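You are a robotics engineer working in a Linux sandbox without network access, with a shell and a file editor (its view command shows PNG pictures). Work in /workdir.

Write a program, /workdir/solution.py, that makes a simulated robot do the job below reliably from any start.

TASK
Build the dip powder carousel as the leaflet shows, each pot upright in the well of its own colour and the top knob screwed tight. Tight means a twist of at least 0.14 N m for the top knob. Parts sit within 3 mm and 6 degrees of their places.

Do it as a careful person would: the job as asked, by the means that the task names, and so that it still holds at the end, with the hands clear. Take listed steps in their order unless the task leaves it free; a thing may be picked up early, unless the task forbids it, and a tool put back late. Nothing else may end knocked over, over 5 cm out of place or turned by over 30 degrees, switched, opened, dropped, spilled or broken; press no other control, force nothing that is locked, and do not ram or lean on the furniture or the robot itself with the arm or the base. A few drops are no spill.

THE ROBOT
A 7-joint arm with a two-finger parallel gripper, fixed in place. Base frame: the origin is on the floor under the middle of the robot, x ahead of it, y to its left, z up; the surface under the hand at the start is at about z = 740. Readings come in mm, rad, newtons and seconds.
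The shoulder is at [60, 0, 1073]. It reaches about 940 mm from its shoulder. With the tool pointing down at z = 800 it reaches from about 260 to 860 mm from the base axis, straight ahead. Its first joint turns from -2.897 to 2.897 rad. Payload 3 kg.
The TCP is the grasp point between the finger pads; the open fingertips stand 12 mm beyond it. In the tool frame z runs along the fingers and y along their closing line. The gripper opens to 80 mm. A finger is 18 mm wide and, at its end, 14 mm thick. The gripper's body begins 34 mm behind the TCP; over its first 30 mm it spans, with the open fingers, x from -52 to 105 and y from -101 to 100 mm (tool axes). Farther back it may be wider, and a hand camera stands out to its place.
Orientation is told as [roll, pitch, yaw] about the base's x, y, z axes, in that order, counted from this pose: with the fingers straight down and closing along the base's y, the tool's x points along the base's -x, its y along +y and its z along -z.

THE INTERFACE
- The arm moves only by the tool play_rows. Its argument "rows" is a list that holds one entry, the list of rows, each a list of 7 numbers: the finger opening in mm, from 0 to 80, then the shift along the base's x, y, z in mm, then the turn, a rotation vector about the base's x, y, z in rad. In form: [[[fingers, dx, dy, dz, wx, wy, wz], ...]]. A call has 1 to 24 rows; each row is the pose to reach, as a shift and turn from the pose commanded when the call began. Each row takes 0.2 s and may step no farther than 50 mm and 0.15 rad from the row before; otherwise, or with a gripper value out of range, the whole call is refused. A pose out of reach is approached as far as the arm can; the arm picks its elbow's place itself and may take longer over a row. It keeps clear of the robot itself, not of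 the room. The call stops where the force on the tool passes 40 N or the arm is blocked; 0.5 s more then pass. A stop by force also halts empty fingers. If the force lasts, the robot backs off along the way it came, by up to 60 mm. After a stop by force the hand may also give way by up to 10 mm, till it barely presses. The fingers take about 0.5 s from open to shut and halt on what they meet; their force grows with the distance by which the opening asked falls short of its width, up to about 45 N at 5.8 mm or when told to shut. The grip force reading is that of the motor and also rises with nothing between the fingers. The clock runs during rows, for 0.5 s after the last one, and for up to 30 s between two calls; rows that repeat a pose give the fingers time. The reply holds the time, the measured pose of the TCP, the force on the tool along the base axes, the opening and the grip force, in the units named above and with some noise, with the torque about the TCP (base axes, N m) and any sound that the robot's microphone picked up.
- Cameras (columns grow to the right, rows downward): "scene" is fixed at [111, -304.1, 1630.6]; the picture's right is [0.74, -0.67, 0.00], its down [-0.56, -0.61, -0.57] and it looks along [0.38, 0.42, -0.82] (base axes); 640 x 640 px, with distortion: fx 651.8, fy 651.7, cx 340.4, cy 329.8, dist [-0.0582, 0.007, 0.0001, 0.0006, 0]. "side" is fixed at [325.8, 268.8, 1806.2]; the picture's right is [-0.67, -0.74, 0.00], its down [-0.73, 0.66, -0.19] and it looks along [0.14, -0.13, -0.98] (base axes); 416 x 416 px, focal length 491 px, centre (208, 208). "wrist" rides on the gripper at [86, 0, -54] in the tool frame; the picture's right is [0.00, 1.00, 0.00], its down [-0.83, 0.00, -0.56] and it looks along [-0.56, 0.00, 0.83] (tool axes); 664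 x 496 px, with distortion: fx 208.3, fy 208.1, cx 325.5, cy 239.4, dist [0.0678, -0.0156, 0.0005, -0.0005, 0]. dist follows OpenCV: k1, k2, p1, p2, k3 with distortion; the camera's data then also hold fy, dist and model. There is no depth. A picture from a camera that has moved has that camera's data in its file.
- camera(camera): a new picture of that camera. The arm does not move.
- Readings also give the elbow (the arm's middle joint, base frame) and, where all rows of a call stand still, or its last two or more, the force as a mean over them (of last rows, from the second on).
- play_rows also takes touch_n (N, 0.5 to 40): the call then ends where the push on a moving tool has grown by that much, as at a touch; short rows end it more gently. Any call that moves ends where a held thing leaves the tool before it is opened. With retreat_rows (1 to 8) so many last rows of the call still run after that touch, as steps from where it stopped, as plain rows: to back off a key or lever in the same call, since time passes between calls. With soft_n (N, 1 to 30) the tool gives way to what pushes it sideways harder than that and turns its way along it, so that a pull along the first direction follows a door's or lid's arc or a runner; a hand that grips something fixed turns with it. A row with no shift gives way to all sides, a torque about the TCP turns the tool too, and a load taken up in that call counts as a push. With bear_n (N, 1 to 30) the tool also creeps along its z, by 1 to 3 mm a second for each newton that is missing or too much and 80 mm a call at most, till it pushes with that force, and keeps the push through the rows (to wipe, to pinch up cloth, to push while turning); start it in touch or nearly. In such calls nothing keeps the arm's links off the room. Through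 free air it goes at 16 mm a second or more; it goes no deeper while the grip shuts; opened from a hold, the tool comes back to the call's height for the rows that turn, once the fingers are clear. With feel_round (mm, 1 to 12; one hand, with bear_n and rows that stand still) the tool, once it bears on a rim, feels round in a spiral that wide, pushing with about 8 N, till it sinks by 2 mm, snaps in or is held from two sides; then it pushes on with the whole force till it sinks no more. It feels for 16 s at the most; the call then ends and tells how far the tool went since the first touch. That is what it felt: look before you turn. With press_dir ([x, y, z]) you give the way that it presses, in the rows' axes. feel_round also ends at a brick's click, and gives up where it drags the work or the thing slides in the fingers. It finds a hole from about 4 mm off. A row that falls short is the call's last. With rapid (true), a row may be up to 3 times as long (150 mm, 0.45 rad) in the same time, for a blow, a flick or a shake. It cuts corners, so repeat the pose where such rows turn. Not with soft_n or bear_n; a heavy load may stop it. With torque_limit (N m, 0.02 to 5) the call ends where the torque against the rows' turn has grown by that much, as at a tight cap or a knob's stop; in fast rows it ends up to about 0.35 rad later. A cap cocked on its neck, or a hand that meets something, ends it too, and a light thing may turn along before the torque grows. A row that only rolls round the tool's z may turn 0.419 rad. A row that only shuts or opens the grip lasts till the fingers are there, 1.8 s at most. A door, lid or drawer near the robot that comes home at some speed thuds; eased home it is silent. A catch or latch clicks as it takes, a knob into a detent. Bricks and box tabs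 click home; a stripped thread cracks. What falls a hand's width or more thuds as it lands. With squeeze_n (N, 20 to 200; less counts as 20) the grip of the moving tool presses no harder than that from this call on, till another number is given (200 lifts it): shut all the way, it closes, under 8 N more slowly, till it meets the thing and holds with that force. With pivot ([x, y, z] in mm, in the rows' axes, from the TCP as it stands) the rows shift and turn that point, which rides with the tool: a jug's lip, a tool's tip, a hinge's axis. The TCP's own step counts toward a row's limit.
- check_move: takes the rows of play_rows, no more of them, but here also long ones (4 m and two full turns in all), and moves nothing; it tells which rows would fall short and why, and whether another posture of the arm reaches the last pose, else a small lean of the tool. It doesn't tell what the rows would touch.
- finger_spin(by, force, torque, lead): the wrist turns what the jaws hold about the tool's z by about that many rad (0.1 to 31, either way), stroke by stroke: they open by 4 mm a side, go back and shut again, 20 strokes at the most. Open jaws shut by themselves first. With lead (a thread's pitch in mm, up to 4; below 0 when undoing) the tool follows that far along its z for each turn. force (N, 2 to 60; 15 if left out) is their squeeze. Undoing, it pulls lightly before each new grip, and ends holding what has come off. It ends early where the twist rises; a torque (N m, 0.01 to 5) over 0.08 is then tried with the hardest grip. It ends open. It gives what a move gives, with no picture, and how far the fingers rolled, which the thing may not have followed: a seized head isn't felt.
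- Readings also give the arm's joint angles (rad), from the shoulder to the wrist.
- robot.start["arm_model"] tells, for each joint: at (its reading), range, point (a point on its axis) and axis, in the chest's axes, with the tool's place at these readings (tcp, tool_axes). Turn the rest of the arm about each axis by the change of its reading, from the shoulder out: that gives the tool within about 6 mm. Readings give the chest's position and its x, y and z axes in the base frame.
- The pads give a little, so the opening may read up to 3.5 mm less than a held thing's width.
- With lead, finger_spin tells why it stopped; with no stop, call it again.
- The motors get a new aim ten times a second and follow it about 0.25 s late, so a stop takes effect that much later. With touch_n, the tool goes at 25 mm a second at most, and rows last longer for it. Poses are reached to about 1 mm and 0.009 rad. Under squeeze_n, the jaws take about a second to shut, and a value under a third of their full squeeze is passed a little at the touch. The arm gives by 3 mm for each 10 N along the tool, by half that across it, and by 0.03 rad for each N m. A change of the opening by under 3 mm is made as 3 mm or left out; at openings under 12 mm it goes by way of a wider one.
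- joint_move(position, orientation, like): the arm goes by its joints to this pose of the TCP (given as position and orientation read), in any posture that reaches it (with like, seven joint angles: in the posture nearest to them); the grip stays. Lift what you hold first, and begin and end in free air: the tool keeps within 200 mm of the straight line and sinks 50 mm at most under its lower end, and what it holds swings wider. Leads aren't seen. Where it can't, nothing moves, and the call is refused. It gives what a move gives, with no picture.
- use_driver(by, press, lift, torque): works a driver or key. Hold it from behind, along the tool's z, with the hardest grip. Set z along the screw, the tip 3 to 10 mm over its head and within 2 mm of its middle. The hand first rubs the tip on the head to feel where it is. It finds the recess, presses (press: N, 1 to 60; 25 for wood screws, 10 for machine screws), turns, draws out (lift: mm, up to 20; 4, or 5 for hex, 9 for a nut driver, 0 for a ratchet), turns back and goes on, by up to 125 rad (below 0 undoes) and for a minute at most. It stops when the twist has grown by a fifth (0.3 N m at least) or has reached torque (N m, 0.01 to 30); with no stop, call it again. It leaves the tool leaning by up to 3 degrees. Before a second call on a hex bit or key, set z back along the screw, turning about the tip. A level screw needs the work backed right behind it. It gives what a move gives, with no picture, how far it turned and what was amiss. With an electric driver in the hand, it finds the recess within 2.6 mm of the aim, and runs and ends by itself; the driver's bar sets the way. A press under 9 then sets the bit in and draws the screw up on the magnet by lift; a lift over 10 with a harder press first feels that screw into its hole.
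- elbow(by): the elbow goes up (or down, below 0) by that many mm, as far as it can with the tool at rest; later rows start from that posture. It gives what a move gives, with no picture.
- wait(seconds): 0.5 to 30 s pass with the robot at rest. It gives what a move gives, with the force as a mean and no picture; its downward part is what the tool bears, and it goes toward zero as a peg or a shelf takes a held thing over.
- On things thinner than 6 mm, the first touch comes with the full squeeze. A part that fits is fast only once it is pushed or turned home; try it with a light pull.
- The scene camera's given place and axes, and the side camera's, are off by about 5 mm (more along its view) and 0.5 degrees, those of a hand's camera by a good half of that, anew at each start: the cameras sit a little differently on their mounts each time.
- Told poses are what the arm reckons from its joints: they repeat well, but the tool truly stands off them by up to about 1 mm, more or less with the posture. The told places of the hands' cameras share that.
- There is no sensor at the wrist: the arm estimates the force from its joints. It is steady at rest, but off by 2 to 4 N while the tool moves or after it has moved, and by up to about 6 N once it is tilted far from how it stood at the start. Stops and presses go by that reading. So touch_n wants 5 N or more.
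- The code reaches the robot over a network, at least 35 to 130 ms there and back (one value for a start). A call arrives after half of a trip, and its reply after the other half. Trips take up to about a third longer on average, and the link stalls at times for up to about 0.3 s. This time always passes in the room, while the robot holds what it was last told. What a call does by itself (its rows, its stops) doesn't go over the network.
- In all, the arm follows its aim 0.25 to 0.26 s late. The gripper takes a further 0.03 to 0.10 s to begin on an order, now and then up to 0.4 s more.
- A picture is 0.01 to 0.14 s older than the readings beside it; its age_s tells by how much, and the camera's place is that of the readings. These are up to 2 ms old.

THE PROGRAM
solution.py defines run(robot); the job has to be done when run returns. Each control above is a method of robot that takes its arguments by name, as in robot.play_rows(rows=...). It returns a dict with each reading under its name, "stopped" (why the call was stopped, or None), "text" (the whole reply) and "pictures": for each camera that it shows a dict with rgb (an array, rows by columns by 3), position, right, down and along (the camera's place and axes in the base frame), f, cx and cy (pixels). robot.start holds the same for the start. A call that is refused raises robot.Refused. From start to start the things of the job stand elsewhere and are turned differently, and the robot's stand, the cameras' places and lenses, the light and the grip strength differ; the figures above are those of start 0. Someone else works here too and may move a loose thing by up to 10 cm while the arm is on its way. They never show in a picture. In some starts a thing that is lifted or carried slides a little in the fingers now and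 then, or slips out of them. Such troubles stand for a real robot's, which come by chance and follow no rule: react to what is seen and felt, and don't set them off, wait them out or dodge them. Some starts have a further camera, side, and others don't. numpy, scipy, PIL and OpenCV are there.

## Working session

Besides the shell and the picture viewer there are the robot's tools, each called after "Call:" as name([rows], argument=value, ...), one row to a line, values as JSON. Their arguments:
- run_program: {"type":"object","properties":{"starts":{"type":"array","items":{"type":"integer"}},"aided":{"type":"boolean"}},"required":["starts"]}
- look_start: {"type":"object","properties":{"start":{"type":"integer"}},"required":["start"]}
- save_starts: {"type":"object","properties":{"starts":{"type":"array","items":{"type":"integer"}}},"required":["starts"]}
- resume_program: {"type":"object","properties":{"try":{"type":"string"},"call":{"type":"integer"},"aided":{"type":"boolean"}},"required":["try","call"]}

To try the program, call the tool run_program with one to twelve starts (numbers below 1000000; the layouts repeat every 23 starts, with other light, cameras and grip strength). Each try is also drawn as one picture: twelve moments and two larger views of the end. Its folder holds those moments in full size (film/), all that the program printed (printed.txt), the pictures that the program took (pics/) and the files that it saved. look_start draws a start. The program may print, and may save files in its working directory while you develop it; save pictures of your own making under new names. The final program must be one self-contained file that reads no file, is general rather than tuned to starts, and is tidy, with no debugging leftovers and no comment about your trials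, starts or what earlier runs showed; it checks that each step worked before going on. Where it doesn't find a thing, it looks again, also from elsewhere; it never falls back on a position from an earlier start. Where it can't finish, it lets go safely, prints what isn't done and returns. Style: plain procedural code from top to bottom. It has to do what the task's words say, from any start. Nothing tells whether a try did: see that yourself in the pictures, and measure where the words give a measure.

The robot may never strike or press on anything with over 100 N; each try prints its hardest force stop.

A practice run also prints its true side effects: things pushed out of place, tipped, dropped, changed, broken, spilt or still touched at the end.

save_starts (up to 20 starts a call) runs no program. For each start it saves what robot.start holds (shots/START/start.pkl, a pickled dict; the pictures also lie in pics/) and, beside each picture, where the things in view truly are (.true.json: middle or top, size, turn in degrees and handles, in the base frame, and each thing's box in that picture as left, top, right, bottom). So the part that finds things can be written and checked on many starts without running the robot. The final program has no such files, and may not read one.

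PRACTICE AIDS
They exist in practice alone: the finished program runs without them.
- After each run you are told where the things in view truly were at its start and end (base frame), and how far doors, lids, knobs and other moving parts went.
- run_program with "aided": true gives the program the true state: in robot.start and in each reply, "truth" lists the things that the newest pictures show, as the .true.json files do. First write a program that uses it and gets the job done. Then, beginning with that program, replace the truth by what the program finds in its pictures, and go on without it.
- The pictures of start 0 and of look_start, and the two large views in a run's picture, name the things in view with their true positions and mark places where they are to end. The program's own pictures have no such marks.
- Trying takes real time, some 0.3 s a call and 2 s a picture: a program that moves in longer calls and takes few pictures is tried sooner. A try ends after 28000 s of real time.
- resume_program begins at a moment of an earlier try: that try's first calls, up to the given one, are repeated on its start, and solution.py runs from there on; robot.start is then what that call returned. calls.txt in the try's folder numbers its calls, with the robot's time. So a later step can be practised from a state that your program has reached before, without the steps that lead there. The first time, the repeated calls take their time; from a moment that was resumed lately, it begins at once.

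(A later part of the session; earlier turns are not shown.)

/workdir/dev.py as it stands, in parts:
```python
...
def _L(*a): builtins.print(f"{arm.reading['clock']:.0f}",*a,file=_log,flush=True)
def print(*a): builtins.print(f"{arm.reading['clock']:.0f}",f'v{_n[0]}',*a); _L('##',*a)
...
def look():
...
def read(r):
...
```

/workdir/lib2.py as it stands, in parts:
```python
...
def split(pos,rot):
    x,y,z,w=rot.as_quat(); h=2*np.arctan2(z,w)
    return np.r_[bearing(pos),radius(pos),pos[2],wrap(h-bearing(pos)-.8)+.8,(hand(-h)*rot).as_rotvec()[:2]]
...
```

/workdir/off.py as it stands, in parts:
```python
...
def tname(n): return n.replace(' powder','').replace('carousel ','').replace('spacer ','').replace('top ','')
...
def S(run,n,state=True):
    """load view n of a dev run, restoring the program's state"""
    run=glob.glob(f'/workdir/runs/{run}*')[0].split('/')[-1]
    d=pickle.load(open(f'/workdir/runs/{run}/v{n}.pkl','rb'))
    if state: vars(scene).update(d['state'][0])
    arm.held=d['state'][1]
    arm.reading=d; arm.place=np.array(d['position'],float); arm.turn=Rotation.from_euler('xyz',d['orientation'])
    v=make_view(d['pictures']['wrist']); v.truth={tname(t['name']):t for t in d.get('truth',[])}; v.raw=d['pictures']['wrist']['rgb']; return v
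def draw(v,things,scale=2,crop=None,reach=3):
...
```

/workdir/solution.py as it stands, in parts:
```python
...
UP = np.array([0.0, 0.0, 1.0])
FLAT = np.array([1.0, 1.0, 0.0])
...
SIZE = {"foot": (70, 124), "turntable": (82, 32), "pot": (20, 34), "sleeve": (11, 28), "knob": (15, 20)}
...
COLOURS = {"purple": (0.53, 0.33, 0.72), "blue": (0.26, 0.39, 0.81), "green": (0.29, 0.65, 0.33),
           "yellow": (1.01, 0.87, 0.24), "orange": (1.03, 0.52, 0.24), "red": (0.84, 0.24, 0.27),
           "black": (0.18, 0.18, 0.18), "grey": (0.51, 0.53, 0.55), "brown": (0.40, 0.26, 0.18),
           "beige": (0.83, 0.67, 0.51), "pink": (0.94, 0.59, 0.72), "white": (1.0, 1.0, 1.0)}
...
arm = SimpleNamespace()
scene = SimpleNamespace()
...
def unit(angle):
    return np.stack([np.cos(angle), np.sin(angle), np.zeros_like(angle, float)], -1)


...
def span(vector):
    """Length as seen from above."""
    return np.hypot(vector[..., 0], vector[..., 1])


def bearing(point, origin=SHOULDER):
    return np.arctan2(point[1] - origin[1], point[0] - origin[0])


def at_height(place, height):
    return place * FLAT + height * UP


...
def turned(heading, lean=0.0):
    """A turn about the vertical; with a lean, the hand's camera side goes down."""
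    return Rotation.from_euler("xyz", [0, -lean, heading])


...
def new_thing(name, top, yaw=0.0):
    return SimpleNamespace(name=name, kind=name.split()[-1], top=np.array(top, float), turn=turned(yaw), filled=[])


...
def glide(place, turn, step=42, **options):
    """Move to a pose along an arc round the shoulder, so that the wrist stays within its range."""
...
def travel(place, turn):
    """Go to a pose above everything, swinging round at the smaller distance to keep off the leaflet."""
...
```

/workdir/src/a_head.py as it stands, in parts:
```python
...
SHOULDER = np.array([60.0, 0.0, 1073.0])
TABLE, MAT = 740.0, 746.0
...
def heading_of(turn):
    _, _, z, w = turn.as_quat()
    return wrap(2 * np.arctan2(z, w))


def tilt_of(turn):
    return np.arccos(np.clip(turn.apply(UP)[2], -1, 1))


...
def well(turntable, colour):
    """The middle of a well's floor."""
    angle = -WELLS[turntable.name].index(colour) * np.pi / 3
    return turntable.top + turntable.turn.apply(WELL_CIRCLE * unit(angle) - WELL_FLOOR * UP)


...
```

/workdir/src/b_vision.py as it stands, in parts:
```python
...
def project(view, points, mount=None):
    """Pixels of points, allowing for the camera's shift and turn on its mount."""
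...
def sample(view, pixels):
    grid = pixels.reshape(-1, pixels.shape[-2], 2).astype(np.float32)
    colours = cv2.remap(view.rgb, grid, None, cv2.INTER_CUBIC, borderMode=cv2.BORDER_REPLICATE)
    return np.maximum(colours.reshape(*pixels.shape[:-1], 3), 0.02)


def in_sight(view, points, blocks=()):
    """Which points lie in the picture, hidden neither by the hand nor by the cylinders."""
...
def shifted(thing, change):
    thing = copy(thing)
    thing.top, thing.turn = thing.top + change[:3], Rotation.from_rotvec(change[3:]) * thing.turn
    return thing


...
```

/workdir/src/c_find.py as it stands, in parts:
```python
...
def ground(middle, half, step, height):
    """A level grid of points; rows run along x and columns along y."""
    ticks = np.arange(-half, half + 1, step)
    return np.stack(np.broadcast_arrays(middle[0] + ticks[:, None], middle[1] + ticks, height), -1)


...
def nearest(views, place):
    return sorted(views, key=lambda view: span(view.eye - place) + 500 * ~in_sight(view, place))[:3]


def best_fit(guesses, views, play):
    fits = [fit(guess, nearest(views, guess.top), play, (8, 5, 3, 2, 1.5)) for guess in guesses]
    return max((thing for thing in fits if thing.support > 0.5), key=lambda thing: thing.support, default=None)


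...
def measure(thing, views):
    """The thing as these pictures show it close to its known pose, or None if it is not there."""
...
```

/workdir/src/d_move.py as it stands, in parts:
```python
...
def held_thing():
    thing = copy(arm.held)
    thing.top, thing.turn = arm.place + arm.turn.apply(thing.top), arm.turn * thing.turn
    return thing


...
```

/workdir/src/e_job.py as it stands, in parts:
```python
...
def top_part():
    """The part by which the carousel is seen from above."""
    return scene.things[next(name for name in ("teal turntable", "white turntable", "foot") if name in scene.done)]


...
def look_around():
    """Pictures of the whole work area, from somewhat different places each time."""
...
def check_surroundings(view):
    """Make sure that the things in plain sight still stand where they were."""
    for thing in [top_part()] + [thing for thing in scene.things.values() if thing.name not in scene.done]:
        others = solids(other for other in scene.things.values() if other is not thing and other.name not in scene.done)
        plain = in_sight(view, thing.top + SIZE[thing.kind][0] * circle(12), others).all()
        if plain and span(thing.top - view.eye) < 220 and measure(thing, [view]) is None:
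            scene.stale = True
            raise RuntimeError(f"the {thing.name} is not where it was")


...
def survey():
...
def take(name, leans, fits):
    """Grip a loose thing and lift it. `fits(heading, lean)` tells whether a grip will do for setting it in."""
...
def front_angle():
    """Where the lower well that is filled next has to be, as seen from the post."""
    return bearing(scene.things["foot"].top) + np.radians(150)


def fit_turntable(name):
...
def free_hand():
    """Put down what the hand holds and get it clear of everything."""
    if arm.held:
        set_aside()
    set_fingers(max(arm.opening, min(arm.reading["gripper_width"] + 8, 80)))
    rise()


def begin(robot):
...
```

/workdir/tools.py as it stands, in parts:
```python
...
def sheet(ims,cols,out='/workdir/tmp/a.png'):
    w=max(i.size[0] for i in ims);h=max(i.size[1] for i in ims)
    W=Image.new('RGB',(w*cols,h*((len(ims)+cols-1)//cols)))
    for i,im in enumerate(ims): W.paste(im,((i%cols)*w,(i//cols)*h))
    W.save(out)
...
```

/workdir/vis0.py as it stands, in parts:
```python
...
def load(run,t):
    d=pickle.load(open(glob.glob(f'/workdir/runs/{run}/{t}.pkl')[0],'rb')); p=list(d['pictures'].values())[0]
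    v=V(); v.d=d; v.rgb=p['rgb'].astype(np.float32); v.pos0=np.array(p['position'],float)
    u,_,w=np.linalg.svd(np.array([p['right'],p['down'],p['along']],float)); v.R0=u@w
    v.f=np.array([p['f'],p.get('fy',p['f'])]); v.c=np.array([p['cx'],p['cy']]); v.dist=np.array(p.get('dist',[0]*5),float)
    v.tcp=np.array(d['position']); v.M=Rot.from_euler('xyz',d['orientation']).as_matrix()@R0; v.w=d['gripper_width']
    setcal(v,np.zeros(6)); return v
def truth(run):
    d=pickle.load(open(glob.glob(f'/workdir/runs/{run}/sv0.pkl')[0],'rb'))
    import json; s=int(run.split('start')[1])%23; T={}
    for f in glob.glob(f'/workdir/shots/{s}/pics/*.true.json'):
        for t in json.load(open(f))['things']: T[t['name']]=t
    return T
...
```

```bash
cd /workdir && cat > exp_drop.py <<'EOF'

def run(robot):
    begin(robot); survey()
    rng=np.random.default_rng(int(abs(scene.things['foot'].top[0]*10)))
    fit_turntable('white turntable')
    names=['sleeve','knob']+[f'{c} pot' for c in COLOURS]
    for i,name in enumerate(names+names[:2]):
        try:
            if name not in scene.things: continue
            take(name,(0,),lambda h,l:True)
            H=(915,822)[int(rng.random()<.5)]
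            a=arm.place.copy(); b=at_height(scene.things['foot'].top+57*unit(front_angle()),H); a=at_height(a,H)
            L=span(b-a); u=(b-a)/L
            s=rng.uniform(50,max(60,L-(130 if H<900 else 0)))
            if H<900 and L<190: H=a[2]=915
            glide(a,arm.turn,20)
            n=int(s/40)+1
            arm.held=None
            rows=[[35.5 if 'pot' in name else 0,*(u*s*k/n),0,0,0] for k in range(1,n+1)]+[[55,*(u*(s+40)),0,0,0]]+[[55,*(u*(s+45)),0,0,0]]*6
            rows[-8][0]=55
            read(robot.play_rows(rows=[np.array(rows).tolist()])); arm.opening=60
            spot=a+u*s; near=min((span(t.top-spot)-SIZE[t.kind][0],t.name) for t in scene.things.values())
            travel(at_height(spot-40*unit(bearing(spot)),1000),turned(bearing(spot))); look()
            t=_T.get(name)
            _L('DROP',name,'H',H,'near %.0f %s'%near,'->',t and (np.array(t['centre'])-spot*FLAT,t['tilt']),[(k,x['tilt']) for k,x in _T.items() if x['tilt']>25 and k!=name and k!='leaflet'])
            for k,x in _T.items():
                if 'pot' in k or k in('sleeve','knob'):
                    scene.things[k]=new_thing(k,np.array(x['centre'])+UP*(SIZE[k.split()[-1]][1]/2-(1 if k=='knob' else 0)))
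        except Exception as e:
            _L('EXC',name,repr(e))
            try: free_hand()
            except Exception: arm.held=None
    for v in range(2): look_around()
EOF
sed -i 's/if plain and span(thing.top - view.eye) < 220 and/if plain and span(thing.top - view.eye) < 220 and/' src/e_job.py
(cat src/[a-e]_*.py dev.py exp_drop.py; echo "check_surroundings=lambda v:0") > solution.py
```

```text
(no output)
```

Call:
run_program(starts=[1,6,7], aided=true)

```text
start 1: the program ran to its end; ended at 619 s after 380 calls; force stops 0; side effects: spin ruby on the floor; picture: runs/019_start1/film.png
truly, at the start (base frame, mm): carousel foot middle [560.0, 465.0, 802.0], turned -123.0 degrees; red powder pot middle [293.0, 576.0, 763.0], turned 113.0 degrees; orange powder pot middle [268.0, 425.0, 763.0], turned -45.0 degrees; yellow powder pot middle [148.0, 627.0, 757.0], turned -146.0 degrees; green powder pot middle [177.0, 515.0, 763.0], turned -45.0 degrees; blue powder pot middle [434.0, 547.0, 763.0], turned 122.0 degrees; purple powder pot middle [267.0, 514.0, 763.0], turned -45.0 degrees; white turntable middle [531.0, 235.0, 756.0], turned -46.0 degrees; white powder pot middle [347.0, 438.0, 761.0], turned -159.0 degrees; pink powder pot middle [354.0, 602.0, 763.0], turned -45.0 degrees; beige powder pot middle [223.0, 470.0, 763.0], turned -45.0 degrees; brown powder pot middle [339.0, 529.0, 763.0], turned -81.0 degrees; grey powder pot middle [205.0, 700.0, 757.0], turned 33.0 degrees; black powder pot middle [243.0, 615.0, 763.0], turned 51.0 degrees; teal turntable middle [702.0, 322.0, 756.0], turned -45.0 degrees; spacer sleeve middle [333.0, 706.0, 760.0], turned -139.0 degrees
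truly, at the end (base frame, mm): carousel foot middle [560.0, 465.0, 802.0], turned -123.0 degrees; red powder pot middle [255.0, -54.0, 20.0], turned -115.0 degrees; orange powder pot middle [304.0, 429.0, 763.0], turned -46.0 degrees; yellow powder pot middle [389.0, 568.0, 766.0], turned 110.0 degrees; green powder pot middle [263.0, 495.0, 766.0], turned -110.0 degrees; blue powder pot middle [467.0, 523.0, 757.0], turned 109.0 degrees; purple powder pot middle [601.0, 588.0, 760.0], turned 36.0 degrees; white turntable middle [560.0, 465.0, 776.0], turned 13.0 degrees; white powder pot middle [440.0, 491.0, 760.0], turned -114.0 degrees; pink powder pot middle [359.0, 608.0, 763.0], turned -47.0 degrees; beige powder pot middle [424.0, 453.0, 757.0], turned -52.0 degrees; brown powder pot middle [353.0, 432.0, 760.0], turned 17.0 degrees; grey powder pot middle [323.0, 561.0, 766.0], turned -121.0 degrees; black powder pot middle [287.0, 532.0, 766.0], turned -131.0 degrees; teal turntable middle [702.0, 322.0, 756.0], turned -45.0 degrees; spacer sleeve middle [382.0, 629.0, 760.0], turned -145.0 degrees

start 6: the program ran to its end; ended at 620 s after 374 calls; force stops 0; side effects: none; picture: runs/019_start6/film.png
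truly, at the start (base frame, mm): carousel foot middle [380.0, 522.0, 802.0], turned -60.0 degrees; red powder pot middle [204.0, 664.0, 763.0], turned -45.0 degrees; orange powder pot middle [193.0, 494.0, 760.0], turned -21.0 degrees; yellow powder pot middle [16.0, 713.0, 757.0], turned -120.0 degrees; green powder pot middle [176.0, 839.0, 757.0], turned -149.0 degrees; blue powder pot middle [293.0, 663.0, 763.0], turned -45.0 degrees; purple powder pot middle [161.0, 620.0, 763.0], turned -45.0 degrees; white turntable middle [439.0, 319.0, 756.0], turned -45.0 degrees; white powder pot middle [206.0, 575.0, 763.0], turned -45.0 degrees; pink powder pot middle [248.0, 708.0, 763.0], turned -45.0 degrees; beige powder pot middle [117.0, 576.0, 763.0], turned -45.0 degrees; brown powder pot middle [250.0, 619.0, 763.0], turned -45.0 degrees; grey powder pot middle [115.0, 665.0, 763.0], turned -45.0 degrees; black powder pot middle [145.0, 755.0, 761.0], turned 4.0 degrees; teal turntable middle [596.0, 428.0, 756.0], turned -51.0 degrees; spacer sleeve middle [226.0, 756.0, 760.0], turned -135.0 degrees
truly, at the end (base frame, mm): carousel foot middle [380.0, 522.0, 802.0], turned -60.0 degrees; red powder pot middle [215.0, 639.0, 766.0], turned -125.0 degrees; orange powder pot middle [235.0, 487.0, 757.0], turned -35.0 degrees; yellow powder pot middle [35.0, 712.0, 760.0], turned -125.0 degrees; green powder pot middle [176.0, 839.0, 757.0], turned -149.0 degrees; blue powder pot middle [449.0, 746.0, 760.0], turned 40.0 degrees; purple powder pot middle [275.0, 534.0, 757.0], turned -52.0 degrees; white turntable middle [381.0, 522.0, 776.0], turned 29.0 degrees; white powder pot middle [198.0, 570.0, 763.0], turned -179.0 degrees; pink powder pot middle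 [261.0, 676.0, 763.0], turned -45.0 degrees; beige powder pot middle [155.0, 560.0, 763.0], turned -46.0 degrees; brown powder pot middle [324.0, 611.0, 760.0], turned -135.0 degrees; grey powder pot middle [99.0, 752.0, 757.0], turned 100.0 degrees; black powder pot middle [145.0, 755.0, 761.0], turned 4.0 degrees; teal turntable middle [596.0, 428.0, 756.0], turned -51.0 degrees; spacer sleeve middle [238.0, 573.0, 760.0], turned 118.0 degrees

start 7: the program ran to its end; ended at 617 s after 385 calls; force stops 0; side effects: none; picture: runs/019_start7/film.png
truly, at the start (base frame, mm): carousel foot middle [456.0, 413.0, 802.0], turned -56.0 degrees; red powder pot middle [275.0, 523.0, 763.0], turned -45.0 degrees; orange powder pot middle [233.0, 390.0, 763.0], turned -45.0 degrees; yellow powder pot middle [268.0, 651.0, 763.0], turned -180.0 degrees; green powder pot middle [150.0, 641.0, 757.0], turned -77.0 degrees; blue powder pot middle [364.0, 521.0, 763.0], turned -45.0 degrees; purple powder pot middle [231.0, 479.0, 763.0], turned -45.0 degrees; white turntable middle [544.0, 154.0, 756.0], turned -40.0 degrees; white powder pot middle [276.0, 433.0, 763.0], turned -45.0 degrees; pink powder pot middle [319.0, 566.0, 763.0], turned -45.0 degrees; beige powder pot middle [171.0, 434.0, 763.0], turned -93.0 degrees; brown powder pot middle [320.0, 477.0, 763.0], turned -45.0 degrees; grey powder pot middle [186.0, 524.0, 763.0], turned -45.0 degrees; black powder pot middle [230.0, 568.0, 763.0], turned -45.0 degrees; teal turntable middle [658.0, 309.0, 756.0], turned -47.0 degrees; spacer sleeve middle [442.0, 627.0, 754.0], turned -130.0 degrees
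truly, at the end (base frame, mm): carousel foot middle [455.0, 412.0, 802.0], turned -56.0 degrees; red powder pot middle [225.0, 511.0, 766.0], turned -135.0 degrees; orange powder pot middle [349.0, 381.0, 757.0], turned -42.0 degrees; yellow powder pot middle [271.0, 617.0, 766.0], turned -141.0 degrees; green powder pot middle [395.0, 303.0, 760.0], turned -66.0 degrees; blue powder pot middle [385.0, 487.0, 762.0], turned -61.0 degrees; purple powder pot middle [254.0, 482.0, 763.0], turned 110.0 degrees; white turntable middle [456.0, 412.0, 776.0], turned 16.0 degrees; white powder pot middle [277.0, 413.0, 766.0], turned -76.0 degrees; pink powder pot middle [339.0, 527.0, 763.0], turned -45.0 degrees; beige powder pot middle [346.0, 316.0, 760.0], turned -28.0 degrees; brown powder pot middle [363.0, 443.0, 760.0], turned -107.0 degrees; grey powder pot middle [260.0, 301.0, 760.0], turned 61.0 degrees; black powder pot middle [295.0, 508.0, 766.0], turned -60.0 degrees; teal turntable middle [658.0, 309.0, 756.0], turned -47.0 degrees; spacer sleeve middle [460.0, 528.0, 751.0], turned 28.0 degrees
```

```bash
cd /workdir; grep -h "DROP\|EXC" runs/019_*/log.txt | sed 's/\[(.*//' | cut -c1-120 | sort -k6,6 | awk '{$1="";$2="";print}'
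```

```text
  purple pot H 822 near 35 white pot -> (array([-33.6, -0.1, 766. ]), 90) []
  green pot H 822 near -16 purple pot -> (array([-74.5, 12.5, 766. ]), 90)
  yellow pot H 822 near 15 purple pot -> (array([ 13.4, 55.2, 766. ]), 90)
  orange pot H 822 near 2 white pot -> (array([-20.9, -2.5, 763. ]), 0)
  red pot H 822 near -10 brown pot -> (array([-24.6, 23.6, 766. ]), 90)
  black pot H 822 near 10 brown pot -> (array([ -3.4, 10.8, 766. ]), 90)
  black pot H 822 near 0 brown pot -> (array([-66.1, -13.3, 766. ]), 90)
  grey pot H 822 near -2 yellow pot -> (array([-48.6, 0. , 766. ]), 90)
  beige pot H 822 near 18 white pot -> (array([-20.9, 7.6, 763. ]), 0)
  pink pot H 822 near 35 red pot -> (array([ -5.2, 16.7, 763. ]), 0)
  purple pot H 915 near 2 white pot -> (array([-25.1, 27.2, 763. ]), 180)
  blue pot H 915 near 21 white turntable -> (array([ -8.9, 9.1, 757. ]), 0)
  purple pot H 915 near 5 white turntable -> (array([-19.9, 17.8, 757. ]), 0) []
  blue pot H 915 near 9 white turntable -> (array([ -5.4, 12.6, 762. ]), 16)
  blue pot H 915 near 27 white turntable -> (array([151.7, 153. , 760. ]), 90) []
  green pot H 915 near 3 white turntable -> (array([ 22.9, -120.6, 760. ]), 90)
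  yellow pot H 915 near -7 pink pot -> (array([-37.2, 43.1, 766. ]), 90)
  yellow pot H 915 near 20 grey pot -> (array([-40.2, 40.7, 760. ]), 90)
  orange pot H 915 near 1 white turntable -> (array([-31. , -5.2, 757. ]), 0)
  orange pot H 915 near 31 purple pot -> (array([-20.1, -5.6, 757. ]), 0)
  red pot H 915 near -6 brown pot -> (array([-76.7, 35. , 766. ]), 90)
  red pot H 915 near 16 blue pot -> (array([-204.1, -531.5, 20. ]), 90)
  grey pot H 915 near -5 sleeve -> (array([-94.1, 148.7, 757. ]), 180)
  grey pot H 915 near 11 brown pot -> (array([ 15., -26., 763.]), 103)
  brown pot H 915 near 10 purple pot -> (array([ 40.5, 43.4, 760. ]), 90)
  brown pot H 915 near 14 grey pot -> (array([-12.5, -11.5, 760. ]), 90)
  brown pot H 915 near 11 purple pot -> (array([ -4.4, -47.7, 760. ]), 90)
  beige pot H 915 near -5 white pot -> (array([ 70.6, -101.1, 760. ]), 90)
  beige pot H 915 near 9 white turntable -> (array([-43.2, 0. , 757. ]), 0)
  pink pot H 915 near 27 black pot -> (array([ -2. , 7.5, 763. ]), 0)
  white pot H 915 near -0 purple pot -> (array([-58.8, 28.9, 763. ]), 180)
  white pot H 915 near -2 beige pot -> (array([ 26.7, 50.6, 760. ]), 90)
  white pot H 915 near 0 brown pot -> (array([-53.5, -2.7, 766. ]), 90)
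  sleeve RuntimeError('something is in the way')
  green pot RuntimeError('there is no room to grip it')
  black pot RuntimeError('it is not where it was')
  pink pot RuntimeError('something is in the way')
  sleeve H 915 near -9 white turntable -> (array([ 46.2, 55.3, 751. ]), 90) []
  sleeve H 915 near 9 brown pot -> (array([-88.2, -28.7, 760. ]), 0) []
  knob H 915 near 54 pink pot -> None []
  knob H 822 near 4 blue pot -> None []
  sleeve H 915 near 7 purple pot -> (array([-19.2, 19.2, 760. ]), 0)
  sleeve RuntimeError('it is not where it was')
  knob RuntimeError('it is not where it was')
  sleeve RuntimeError('it is not where it was')
  knob RuntimeError('it is not where it was')
```

```bash
cd /workdir && cat > t10.py <<'EOF'
from off import *
from tools import sheet
from PIL import Image
ims=[]
for r,a in (('018_start1',1),('018_start4',1),('019_start7',None)):
    N=len(glob.glob(f'runs/{r}/v*.pkl')); a=a or N-17
    S(r,20); vs=[S(r,i,False) for i in range(a,a+9)]
    grid=ground(0*UP,600,2,TABLE); grid=SHOULDER*FLAT+550*unit(scene.middle)+turned(scene.middle).apply((grid*[-1,-1,1]).reshape(-1,3)).reshape(grid.shape)
    best=np.full(grid.shape[:2],1e9); im=np.zeros(grid.shape)
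    for v in vs:
        d=np.where(in_sight(v,grid),span(grid-v.eye),1e9); c=sample(v,project(v,grid)); m=d<best; im[m]=c[m]; best=np.minimum(best,d)
    ims.append(Image.fromarray((im.clip(0,1)*255).astype(np.uint8)).crop((0,80,601,560)))
sheet(ims,3)
EOF
python t10.py
```

```text
(no output)
```

View /workdir/tmp/a.png

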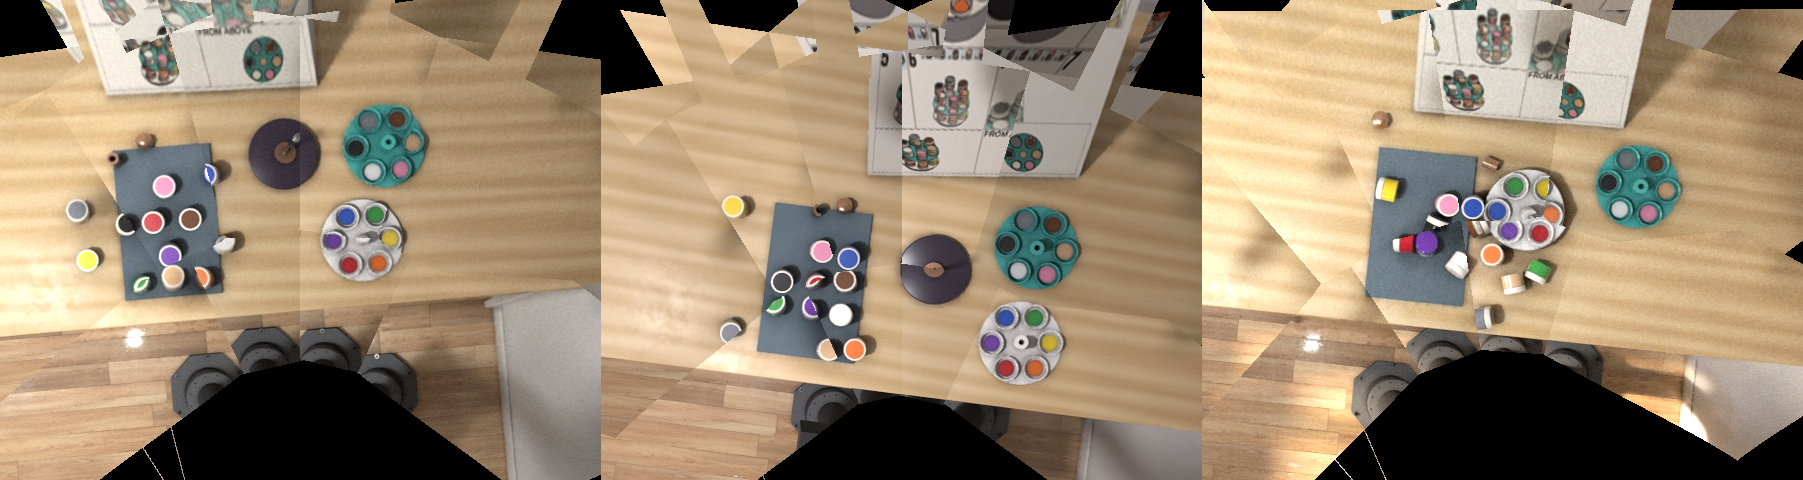

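```bash
cd /workdir && cat > t10.py <<'EOF'
from off import *
from tools import sheet
from PIL import Image
ims=[]
for r in ('019_start1','019_start6','019_start7'):
    N=len(glob.glob(f'runs/{r}/v*.pkl'))
    S(r,20); vs=[S(r,i,False) for i in range(N-17,N+1)]
    T={}
    for v in vs: T.update(v.truth)
    for k,t in T.items():
        if t['tilt']>25 and k!='leaflet' and t['centre'][2]>700:
            c=np.array(t['centre']); v=nearest(vs,c)[0]; p=project(v,c)
            ims.append(Image.fromarray(v.raw).crop((p[0]-35,p[1]-35,p[0]+35,p[1]+35)).resize((175,175),Image.BICUBIC)); print(k,t['tilt'],t['yaw'],end='; ')
print(t)
sheet(ims,8)
EOF
python t10.py
```

```text
yellow pot 90 110.0; green pot 90 -110.0; purple pot 90 36.0; white pot 90 -114.0; brown pot 90 17.0; grey pot 90 -121.0; black pot 90 -131.0; red pot 90 -125.0; yellow pot 90 -125.0; blue pot 90 40.0; white pot 180 -179.0; brown pot 90 -135.0; grey pot 180 100.0; red pot 90 -135.0; yellow pot 90 -141.0; green pot 90 -66.0; purple pot 180 110.0; white pot 90 -76.0; beige pot 90 -28.0; brown pot 90 -107.0; grey pot 90 61.0; black pot 90 -60.0; sleeve 90 28.0; {'name': 'spacer sleeve', 'centre': [460.0, 528.0, 751.0], 'size': [22.0, 22.0, 28.0], 'yaw': 28.0, 'tilt': 90, 'foot_top_z': [738.0, 764.0]}
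```

View /workdir/tmp/a.png

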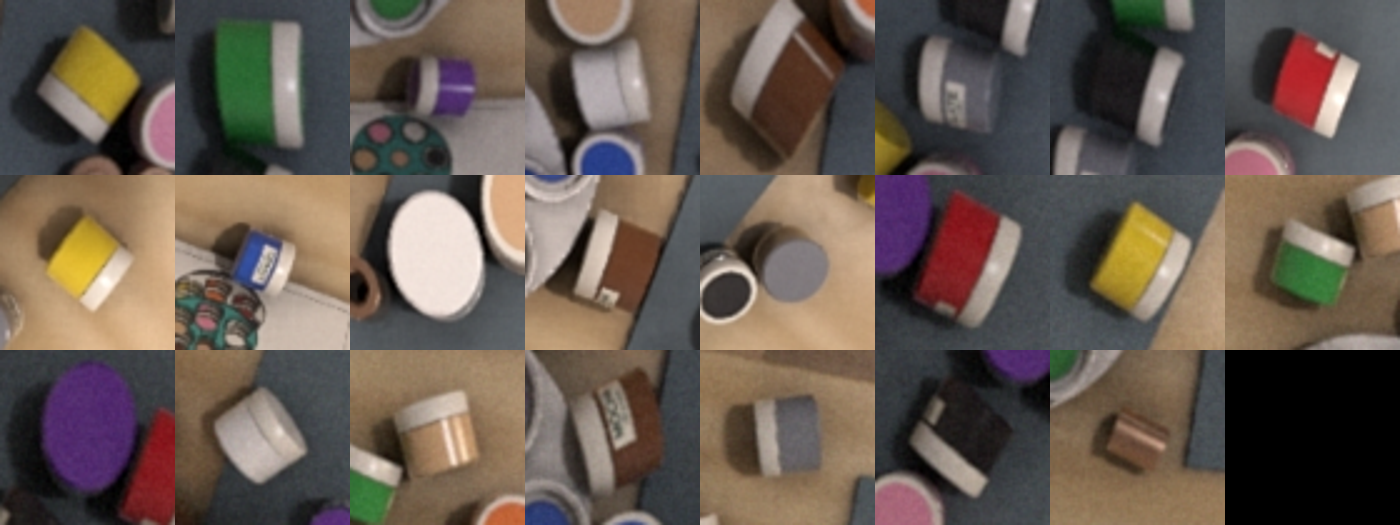

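```bash
cd /workdir && cat > t11.py <<'EOF'
from off import *
from tools import sheet
ims=[];E=[]
for r in ('018_start1','018_start2','018_start6'):
    N=len(glob.glob(f'runs/{r}/v*.pkl')); last=None
    for i in range(15,N+1):
        v=S(r,i)
        if not arm.held or arm.held.kind not in('pot','turntable') or arm.held.name==last: continue
        last=arm.held.name; h=held_thing(); out=[]
        for dz in (0,8):
            g=copy(h); g.top=h.top+dz*UP
            gs=[shifted(g,np.r_[0,0,-k,0,0,0]) for k in (0,5,10)]
            f=best_fit(gs,[v],(3,3,5,.1,.1,.05))
            t=v.truth.get(h.name)
            if f and t: 
                e=turned(-heading_of(arm.turn)).apply(f.top-f.turn.apply(UP)*SIZE[h.kind][1]/2-t['centre']); out+=[e.round(1),round(np.degrees(tilt_of(f.turn))),t['tilt'],round(f.support,2),f.sought]
            else: out+=[f and (f.top-h.top,f.support)]
        if r[-1]=='2' or len(out)<10 or out[3]<.8 or abs(out[5]).max()>1.6: print(r[-1],i,h.name,*out)
        if len(out)==10: E.append(np.r_[out[5],out[6]-out[7]])
        if r[-1]=='2' and len(ims)<4 and (i<22 or i>75): ims.append(draw(v,[h],1,(100,60,560,460)))
print(np.mean(E,0),np.std(E,0),len(E))
sheet(ims,4)
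EOF
python t11.py
```

```text
1 32 purple pot [-1.4  1.7  1.5] 2 0 0.64 53 [ 3.3  0.5 -0.7] 1 0 0.64 56
1 38 blue pot [-1.9  1.5  1.8] 2 1 0.56 54 [-0.7  0.4  0.6] 2 1 0.58 53
1 44 green pot [-2.7  1.5  1.4] 1 0 0.61 54 [-2.7  1.5  1.4] 1 0 0.61 54
1 52 yellow pot [-3.   1.   2.8] 3 1 0.58 53 [-1.6 -0.8  1.8] 5 1 0.6 52
1 58 orange pot [ 3.7  0.4 -0.8] 1 1 0.69 55 [ 3.7  0.4 -0.8] 1 1 0.69 55
1 64 red pot [-2.7  1.2  2.1] 1 0 0.6 53 [ 0.3 -0.1  0.2] 4 0 0.65 52
1 77 black pot [-0.7 -0.7  1.7] 3 0 0.65 52 [-0.3 -0.6  1.5] 3 0 0.6 53
1 83 grey pot [ 0.6 -0.6  0.2] 4 0 0.57 54 [ 3.1 -0.6 -0.7] 1 0 0.62 56
1 89 brown pot [ 3.6  0.8 -1.2] 1 1 0.69 55 [ 3.6  0.8 -1.1] 1 1 0.69 55
1 95 beige pot None [0.1 1.5 0.9] 2 0 0.6 52
1 101 pink pot [ 0.3  0.4 -0.1] 4 0 0.62 53 [ 0.3  0.4 -0.1] 4 0 0.62 52
1 107 white pot [  0.9  -0.4 -10.5] 7 12 0.71 17 None
2 17 white turntable [-0.   1.1  0.2] 1 0 0.99 88 [-0.   1.1  0.2] 1 0 0.99 88
2 21 purple pot [1.7 1.6 0.2] 2 0 0.68 53 [1.8 1.4 0.3] 2 0 0.66 53
2 27 blue pot [ 6.3  0.8 -1. ] 3 0 0.8 56 [ 5.7  0.8 -1. ] 2 0 0.73 56
2 46 green pot [ 5.1  1.  -0.7] 3 0 0.69 54 [ 3.7  0.8 -0.6] 5 0 0.69 54
2 52 yellow pot [3.2 0.6 0.3] 6 0 0.56 54 [1.1 1.9 1.4] 2 0 0.75 53
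2 58 orange pot [-0.8  1.2  1.5] 3 0 0.59 51 [ 4.5  0.6 -0.4] 3 0 0.7 56
2 64 red pot [ 6.2  1.  -1.5] 4 1 0.74 54 [ 5.9  0.9 -1.5] 3 1 0.74 54
2 73 teal turntable [-0.7  0.3  0.6] 0 0 0.99 77 [-0.7  0.3  0.6] 0 0 0.99 77
2 77 black pot [ 7.5  0.3 -1.7] 5 0 0.78 55 [ 6.9  0.1 -1.5] 5 0 0.74 54
2 83 grey pot [ 4.1  2.1 -1.2] 5 0 0.64 55 [0.1 2.5 0.8] 4 0 0.81 53
2 108 brown pot [ 4.7 -0.7 -1.7] 1 0 0.88 56 [ 4.7 -0.7 -1.7] 1 0 0.88 56
2 114 beige pot [3.3 0.5 0.8] 2 1 0.77 53 [1.1 0.8 1.9] 1 1 0.74 54
2 120 pink pot [ 2.2  0.9 -1.1] 4 0 0.69 54 [ 4.1  0.8 -1.7] 2 0 0.73 56
2 138 white pot [ 6.6 -0.9 -2.4] 1 1 0.9 20 [ 6.3 -0.9 -2.2] 1 1 1.0 22
6 21 purple pot [-0.3  1.7  1.5] 3 0 0.74 53 [0.1 1.7 1.3] 3 0 0.68 53
6 27 blue pot [-0.1  1.9  0.8] 2 0 0.72 53 [-0.2  2.   0.9] 2 0 0.73 52
6 35 green pot [0.6 1.1 0.9] 3 0 0.65 55 [0.7 1.1 0.9] 3 0 0.65 55
6 41 yellow pot [0.  1.8 1.4] 2 0 0.72 53 [0.5 1.7 1.2] 3 0 0.75 53
6 47 orange pot [-1.8  1.1  2.2] 2 1 0.69 54 [0.1 1.  1.5] 3 1 0.69 54
6 64 red pot [0.1 1.9 0.9] 1 0 0.62 53 [ 3.6  1.5 -0.4] 3 0 0.63 57
6 77 black pot [-2.   1.7  1.8] 3 2 0.58 52 [ 4.2  0.6 -0.4] 5 2 0.65 55
6 83 grey pot [ 2.7  0.9 -1.3] 1 0 0.84 45 [ 2.7  0.8 -1.3] 1 0 0.87 47
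6 89 brown pot [ 3.3  0.7 -0.6] 2 1 0.82 56 [ 3.3  0.7 -0.6] 2 1 0.82 56
6 99 beige pot [ 2.6 -0.6  0.2] 4 0 0.67 57 [ 3.6 -0.4 -0.3] 4 0 0.7 57
6 105 pink pot [ 3.7  0.6 -0.6] 4 0 0.67 55 [ 3.7  0.5 -0.6] 4 0 0.65 55
6 111 white pot [ 2.7  2.6 -8.3] 7 0 0.68 25 [-0.2  0.9 -1.1] 4 0 0.62 24
[ 1.82  0.63 -0.01  2.08] [2.44 0.78 1.07 1.51] 40
```

View /workdir/tmp/a.png

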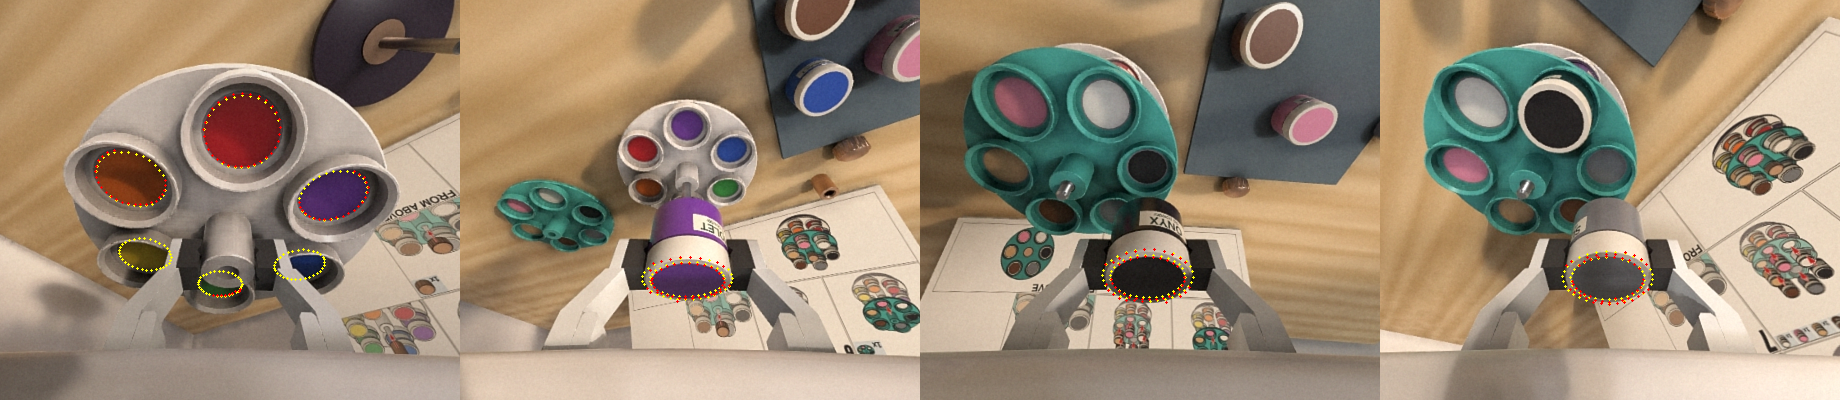

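```bash
cd /workdir && cat > t11.py <<'EOF'
from off import *
from tools import sheet
ims=[];E=[]
import re
for r in ['017_start0']+[f'018_start{i}' for i in range(1,7)]:
    L=open(f'runs/{r}/log.txt').read().split('\n'); name=None
    for k,l in enumerate(L):
        if '> fit_pot' in l: name=l.split('fit_pot ')[1]
        if '> release 45' in l:
            n=[int(x.split()[2]) for x in L[k+1:k+5] if ' look ' in x][:2]
            vs=[S(r,i) for i in n]; pot=measure(scene.things[name],vs); t=vs[1].truth[name]; tt=top_part()
            tt2=measure(tt,vs[1:]); off=pot.top-well(tt2,name.split()[0])-34*UP
            e=pot.top-17*UP-t['centre']; E.append(np.r_[span(off),off[2],np.degrees(tilt_of(pot.turn)),pot.support,span(e)])
            if span(off)>2.2 or abs(off[2])>2 or tilt_of(pot.turn)>.06: print(r,n,name,off,e,np.degrees(tilt_of(pot.turn)).round(),t['tilt'],round(pot.support,2))
print(np.mean(E,0),np.std(E,0),np.max(E,0),np.min(E,0))
EOF
python t11.py
```

```text
018_start2 [110, 111] brown pot [ 0.62  2.12 -1.04] [-0.16  1.97 -0.51] 3.0 2 0.95
018_start2 [122, 123] pink pot [-0.57  0.36 -0.32] [-0.74  1.51 -0.83] 5.0 0 0.76
018_start2 [128, 129] pink pot [-1.02  0.28 -0.09] [-0.53  0.89 -0.76] 5.0 0 0.75
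018_start2 [134, 135] pink pot [-1.01 -0.09 -0.36] [ 0.11  0.41 -0.72] 5.0 0 0.75
018_start3 [78, 79] brown pot [ 1.51  1.82 -1.09] [ 0.63  0.5  -0.21] 2.0 2 0.88
[ 0.87 -0.23  1.49  0.87  1.1 ] [0.41 0.83 0.98 0.05 0.48] [2.36 1.84 5.41 0.98 2.25] [ 0.27 -1.93  0.08  0.75  0.07]
```

```bash
cd /workdir && cat > t11.py <<'EOF'
from off import *
for r in [f'018_start{i}' for i in (1,3,4,6)]:
    N=len(glob.glob(f'runs/{r}/v*.pkl')); o=[]
    for i in range(60,N+1):
        d=pickle.load(open(f'runs/{r}/v{i}.pkl','rb')); T={tname(t['name']):t for t in d['truth']}
        if 'teal turntable' in T and 'white turntable' in T:
            x=(int(T['white turntable']['yaw']),int(T['teal turntable']['yaw']))
            if not o or o[-1][1]!=x: o.append((i,x))
    print(r,N,o)
EOF
python t11.py; grep -h -A3 "> close_on\|twist at\|passed its" runs/018_*/log.txt | grep "stop" | cut -c1-120; for i in 1 2 3 4 6; do tail -4 runs/018_start$i/log.txt | cut -c1-100| grep stop; done; grep -c finger_spin runs/018_*/calls.txt
```

```text
018_start1 114 [(60, (-48, -45)), (73, (-48, -69)), (74, (-48, -49)), (79, (-48, -50)), (85, (-48, -49)), (97, (-48, -48)), (109, (-48, -50))]
018_start3 113 [(60, (-49, -61)), (61, (-49, -50)), (66, (-49, -51)), (78, (-49, -52)), (84, (-49, -51)), (96, (-49, -52))]
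018_start4 112 [(60, (-90, -90)), (71, (-90, -110)), (72, (-90, -94)), (77, (-90, -95)), (83, (-90, -96)), (89, (-90, -97)), (95, (-90, -96)), (107, (-90, -97))]
018_start6 118 [(60, (-32, -51)), (73, (-32, -72)), (74, (-32, -32)), (79, (-32, -33)), (85, (-32, -34)), (91, (-32, -33)), (95, (-32, -32)), (113, (-32, -34))]
1159 stop [559.5, 465.0, 871.8] [-0.3, -2.3, 1.2] 45.6 0.0 the twist at the wrist rose to the torque asked for []
1424 stop [489.6, 515.9, 875.1] [0.7, 0.0, 0.7] 44.5 0.0 the twist at the wrist rose to the torque asked for []
1154 stop [532.2, 396.3, 873.8] [-1.5, -1.4, -0.3] 44.8 0.0 the twist at the wrist rose to the torque asked for []
1099 stop [515.8, -9.2, 874.8] [-1.1, -0.4, 1.3] 44.6 0.1 the twist at the wrist rose to the torque asked for []
1258 stop [380.5, 522.5, 872.4] [0.5, 0.3, -0.8] 44.7 0.0 the twist at the wrist rose to the torque asked for []
992 stop [559.0, 464.1, 877.7] [1.7, -4.4, -0.2] 29.3 42.4 stopped in row 10: the force on the tool 
1159 stop [559.5, 465.0, 871.8] [-0.3, -2.3, 1.2] 45.6 0.0 the twist at the wrist rose to the torque
1254 stop [490.5, 516.3, 878.7] [0.2, 0.3, 1.9] 28.5 38.2 stopped in row 2: it sank and bears again,
1424 stop [489.6, 515.9, 875.1] [0.7, 0.0, 0.7] 44.5 0.0 the twist at the wrist rose to the torque a
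995 stop [532.5, 396.6, 876.7] [-0.8, -0.9, -1.3] 28.6 29.7 stopped in row 13: the force on the tool
1154 stop [532.2, 396.3, 873.8] [-1.5, -1.4, -0.3] 44.8 0.0 the twist at the wrist rose to the torqu
934 stop [516.5, -9.4, 877.5] [0.8, 1.0, 0.0] 28.4 35.0 stopped in row 11: the force on the tool cha
1099 stop [515.8, -9.2, 874.8] [-1.1, -0.4, 1.3] 44.6 0.1 the twist at the wrist rose to the torque 
1099 stop [381.0, 523.2, 877.4] [1.0, -0.3, 0.8] 28.9 26.9 stopped in row 14: the force on the tool 
1258 stop [380.5, 522.5, 872.4] [0.5, 0.3, -0.8] 44.7 0.0 the twist at the wrist rose to the torque 
runs/018_start1/calls.txt:3
runs/018_start2/calls.txt:4
runs/018_start3/calls.txt:3
runs/018_start4/calls.txt:4
runs/018_start5/calls.txt:0
runs/018_start6/calls.txt:3
```

```bash
cd /workdir && cat > t11.py <<'EOF'
from off import *
for r in ['017_start0']+[f'018_start{i}' for i in range(1,7)]:
    N=len(glob.glob(f'runs/{r}/v*.pkl')); Q=[]
    for i in range(1,N+1):
        d=pickle.load(open(f'runs/{r}/v{i}.pkl','rb')); Q.append(d['joint angles'])
    Q=np.array(Q); print(r,Q.min(0).round(1),Q.max(0).round(1),np.where(abs(Q[:,2])>1.2)[0][:12]+1, open(f'runs/{r}/calls.txt').read().count('elbow'))
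d=pickle.load(open(glob.glob('shots/*/start.pkl')[0],'rb')); m=d['arm_model']; print([j['range'] for j in (m['joints'] if 'joints' in m else m)] if not isinstance(m,dict) or 'joints' in m else m)
print([l for l in open('runs/017_start0/log.txt') if ' look 2' in l[:14]][3:8])
EOF
python t11.py
```

```text
017_start0 [-2.1 -0.5 -0.8  1.5 -0.8  0.  -2.1] [1.1 0.7 2.5 2.9 1.1 1.2 1.5] [25 26 27 28 29 30 31 32 36 48 49] 11
018_start1 [ 0.   0.  -0.5  1.1 -0.6  0.2 -2.3] [1.3 1.1 0.8 2.6 0.3 1.3 1.4] [] 2
018_start2 [ 0.   0.1 -0.3  1.  -0.6  0.2 -2.3] [1.4 1.2 0.7 2.5 0.1 1.4 1.3] [] 3
018_start3 [-0.4 -0.2 -0.5  0.9 -0.8  0.1 -2.3] [1.5 1.2 1.3 2.7 0.4 1.3 1.8] [104] 5
018_start4 [-2.1 -0.5 -0.7  1.5 -0.9 -0.  -2.1] [0.5 0.7 2.5 3.  1.  1.2 1.4] [25 26 30 31 32 36 59 60] 9
018_start5 [-0.7 -0.2 -0.7  1.2 -0.7  0.1 -2.2] [1.7 0.7 1.5 2.8 0.4 1.3 1.4] [41 47] 3
018_start6 [-0.1 -0.1 -0.5  0.8 -0.9  0.1 -2.5] [1.7 1.3 1.  2.6 0.3 1.4 1.3] [] 4
{'at': [0.70529, -0.3721, 0.98332, 2.44835, 0.3824, 0.94143, 1.42297], 'range': [[-2.86234, 2.86234], [-1.72788, 1.72788], [-2.86234, 2.86234], [0.10472, 3.03687], [-2.86234, 2.86234], [-0.57596, 3.12414], [-3.64774, 2.07694]], 'point': [[60.0, 0.0, 0.0], [60.0, 0.0, 0.0], [-27.5, -74.5, 294.4], [-39.6, 5.4, 311.0], [-17.6, 361.7, 147.2], [-17.6, 361.7, 147.2], [-4.6, 448.9, 40.3]], 'axis': [[0.0, 0.0, 1.0], [-0.6483, 0.7614, 0.0], [-0.2769, -0.2357, 0.9315], [-0.9497, -0.0806, -0.3026], [0.1194, 0.8002, -0.5877], [-0.9891, 0.147, -0.0008], [0.001, 0.0011, -1.0]], 'slides': [False, False, False, False, False, False, False], 'tcp': [-4.5, 449.0, -59.7], 'tool_axes': [[-1.0, -0.0002, -0.001], [-0.0002, 1.0, 0.0011], [0.001, 0.0011, -1.0]]}
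['180 look 22 [482.7  77.9 834. ] held err [ 0.1  0.  -0. ] tilt 1\n', '194 look 23 [489.2  21.2 822.4] \n', '197 look 24 [489.   21.4 914.7] \n', '203 look 25 [531.8 169.7 915.4] \n', '212 look 26 [533.1 159.2 798.1] \n']
```

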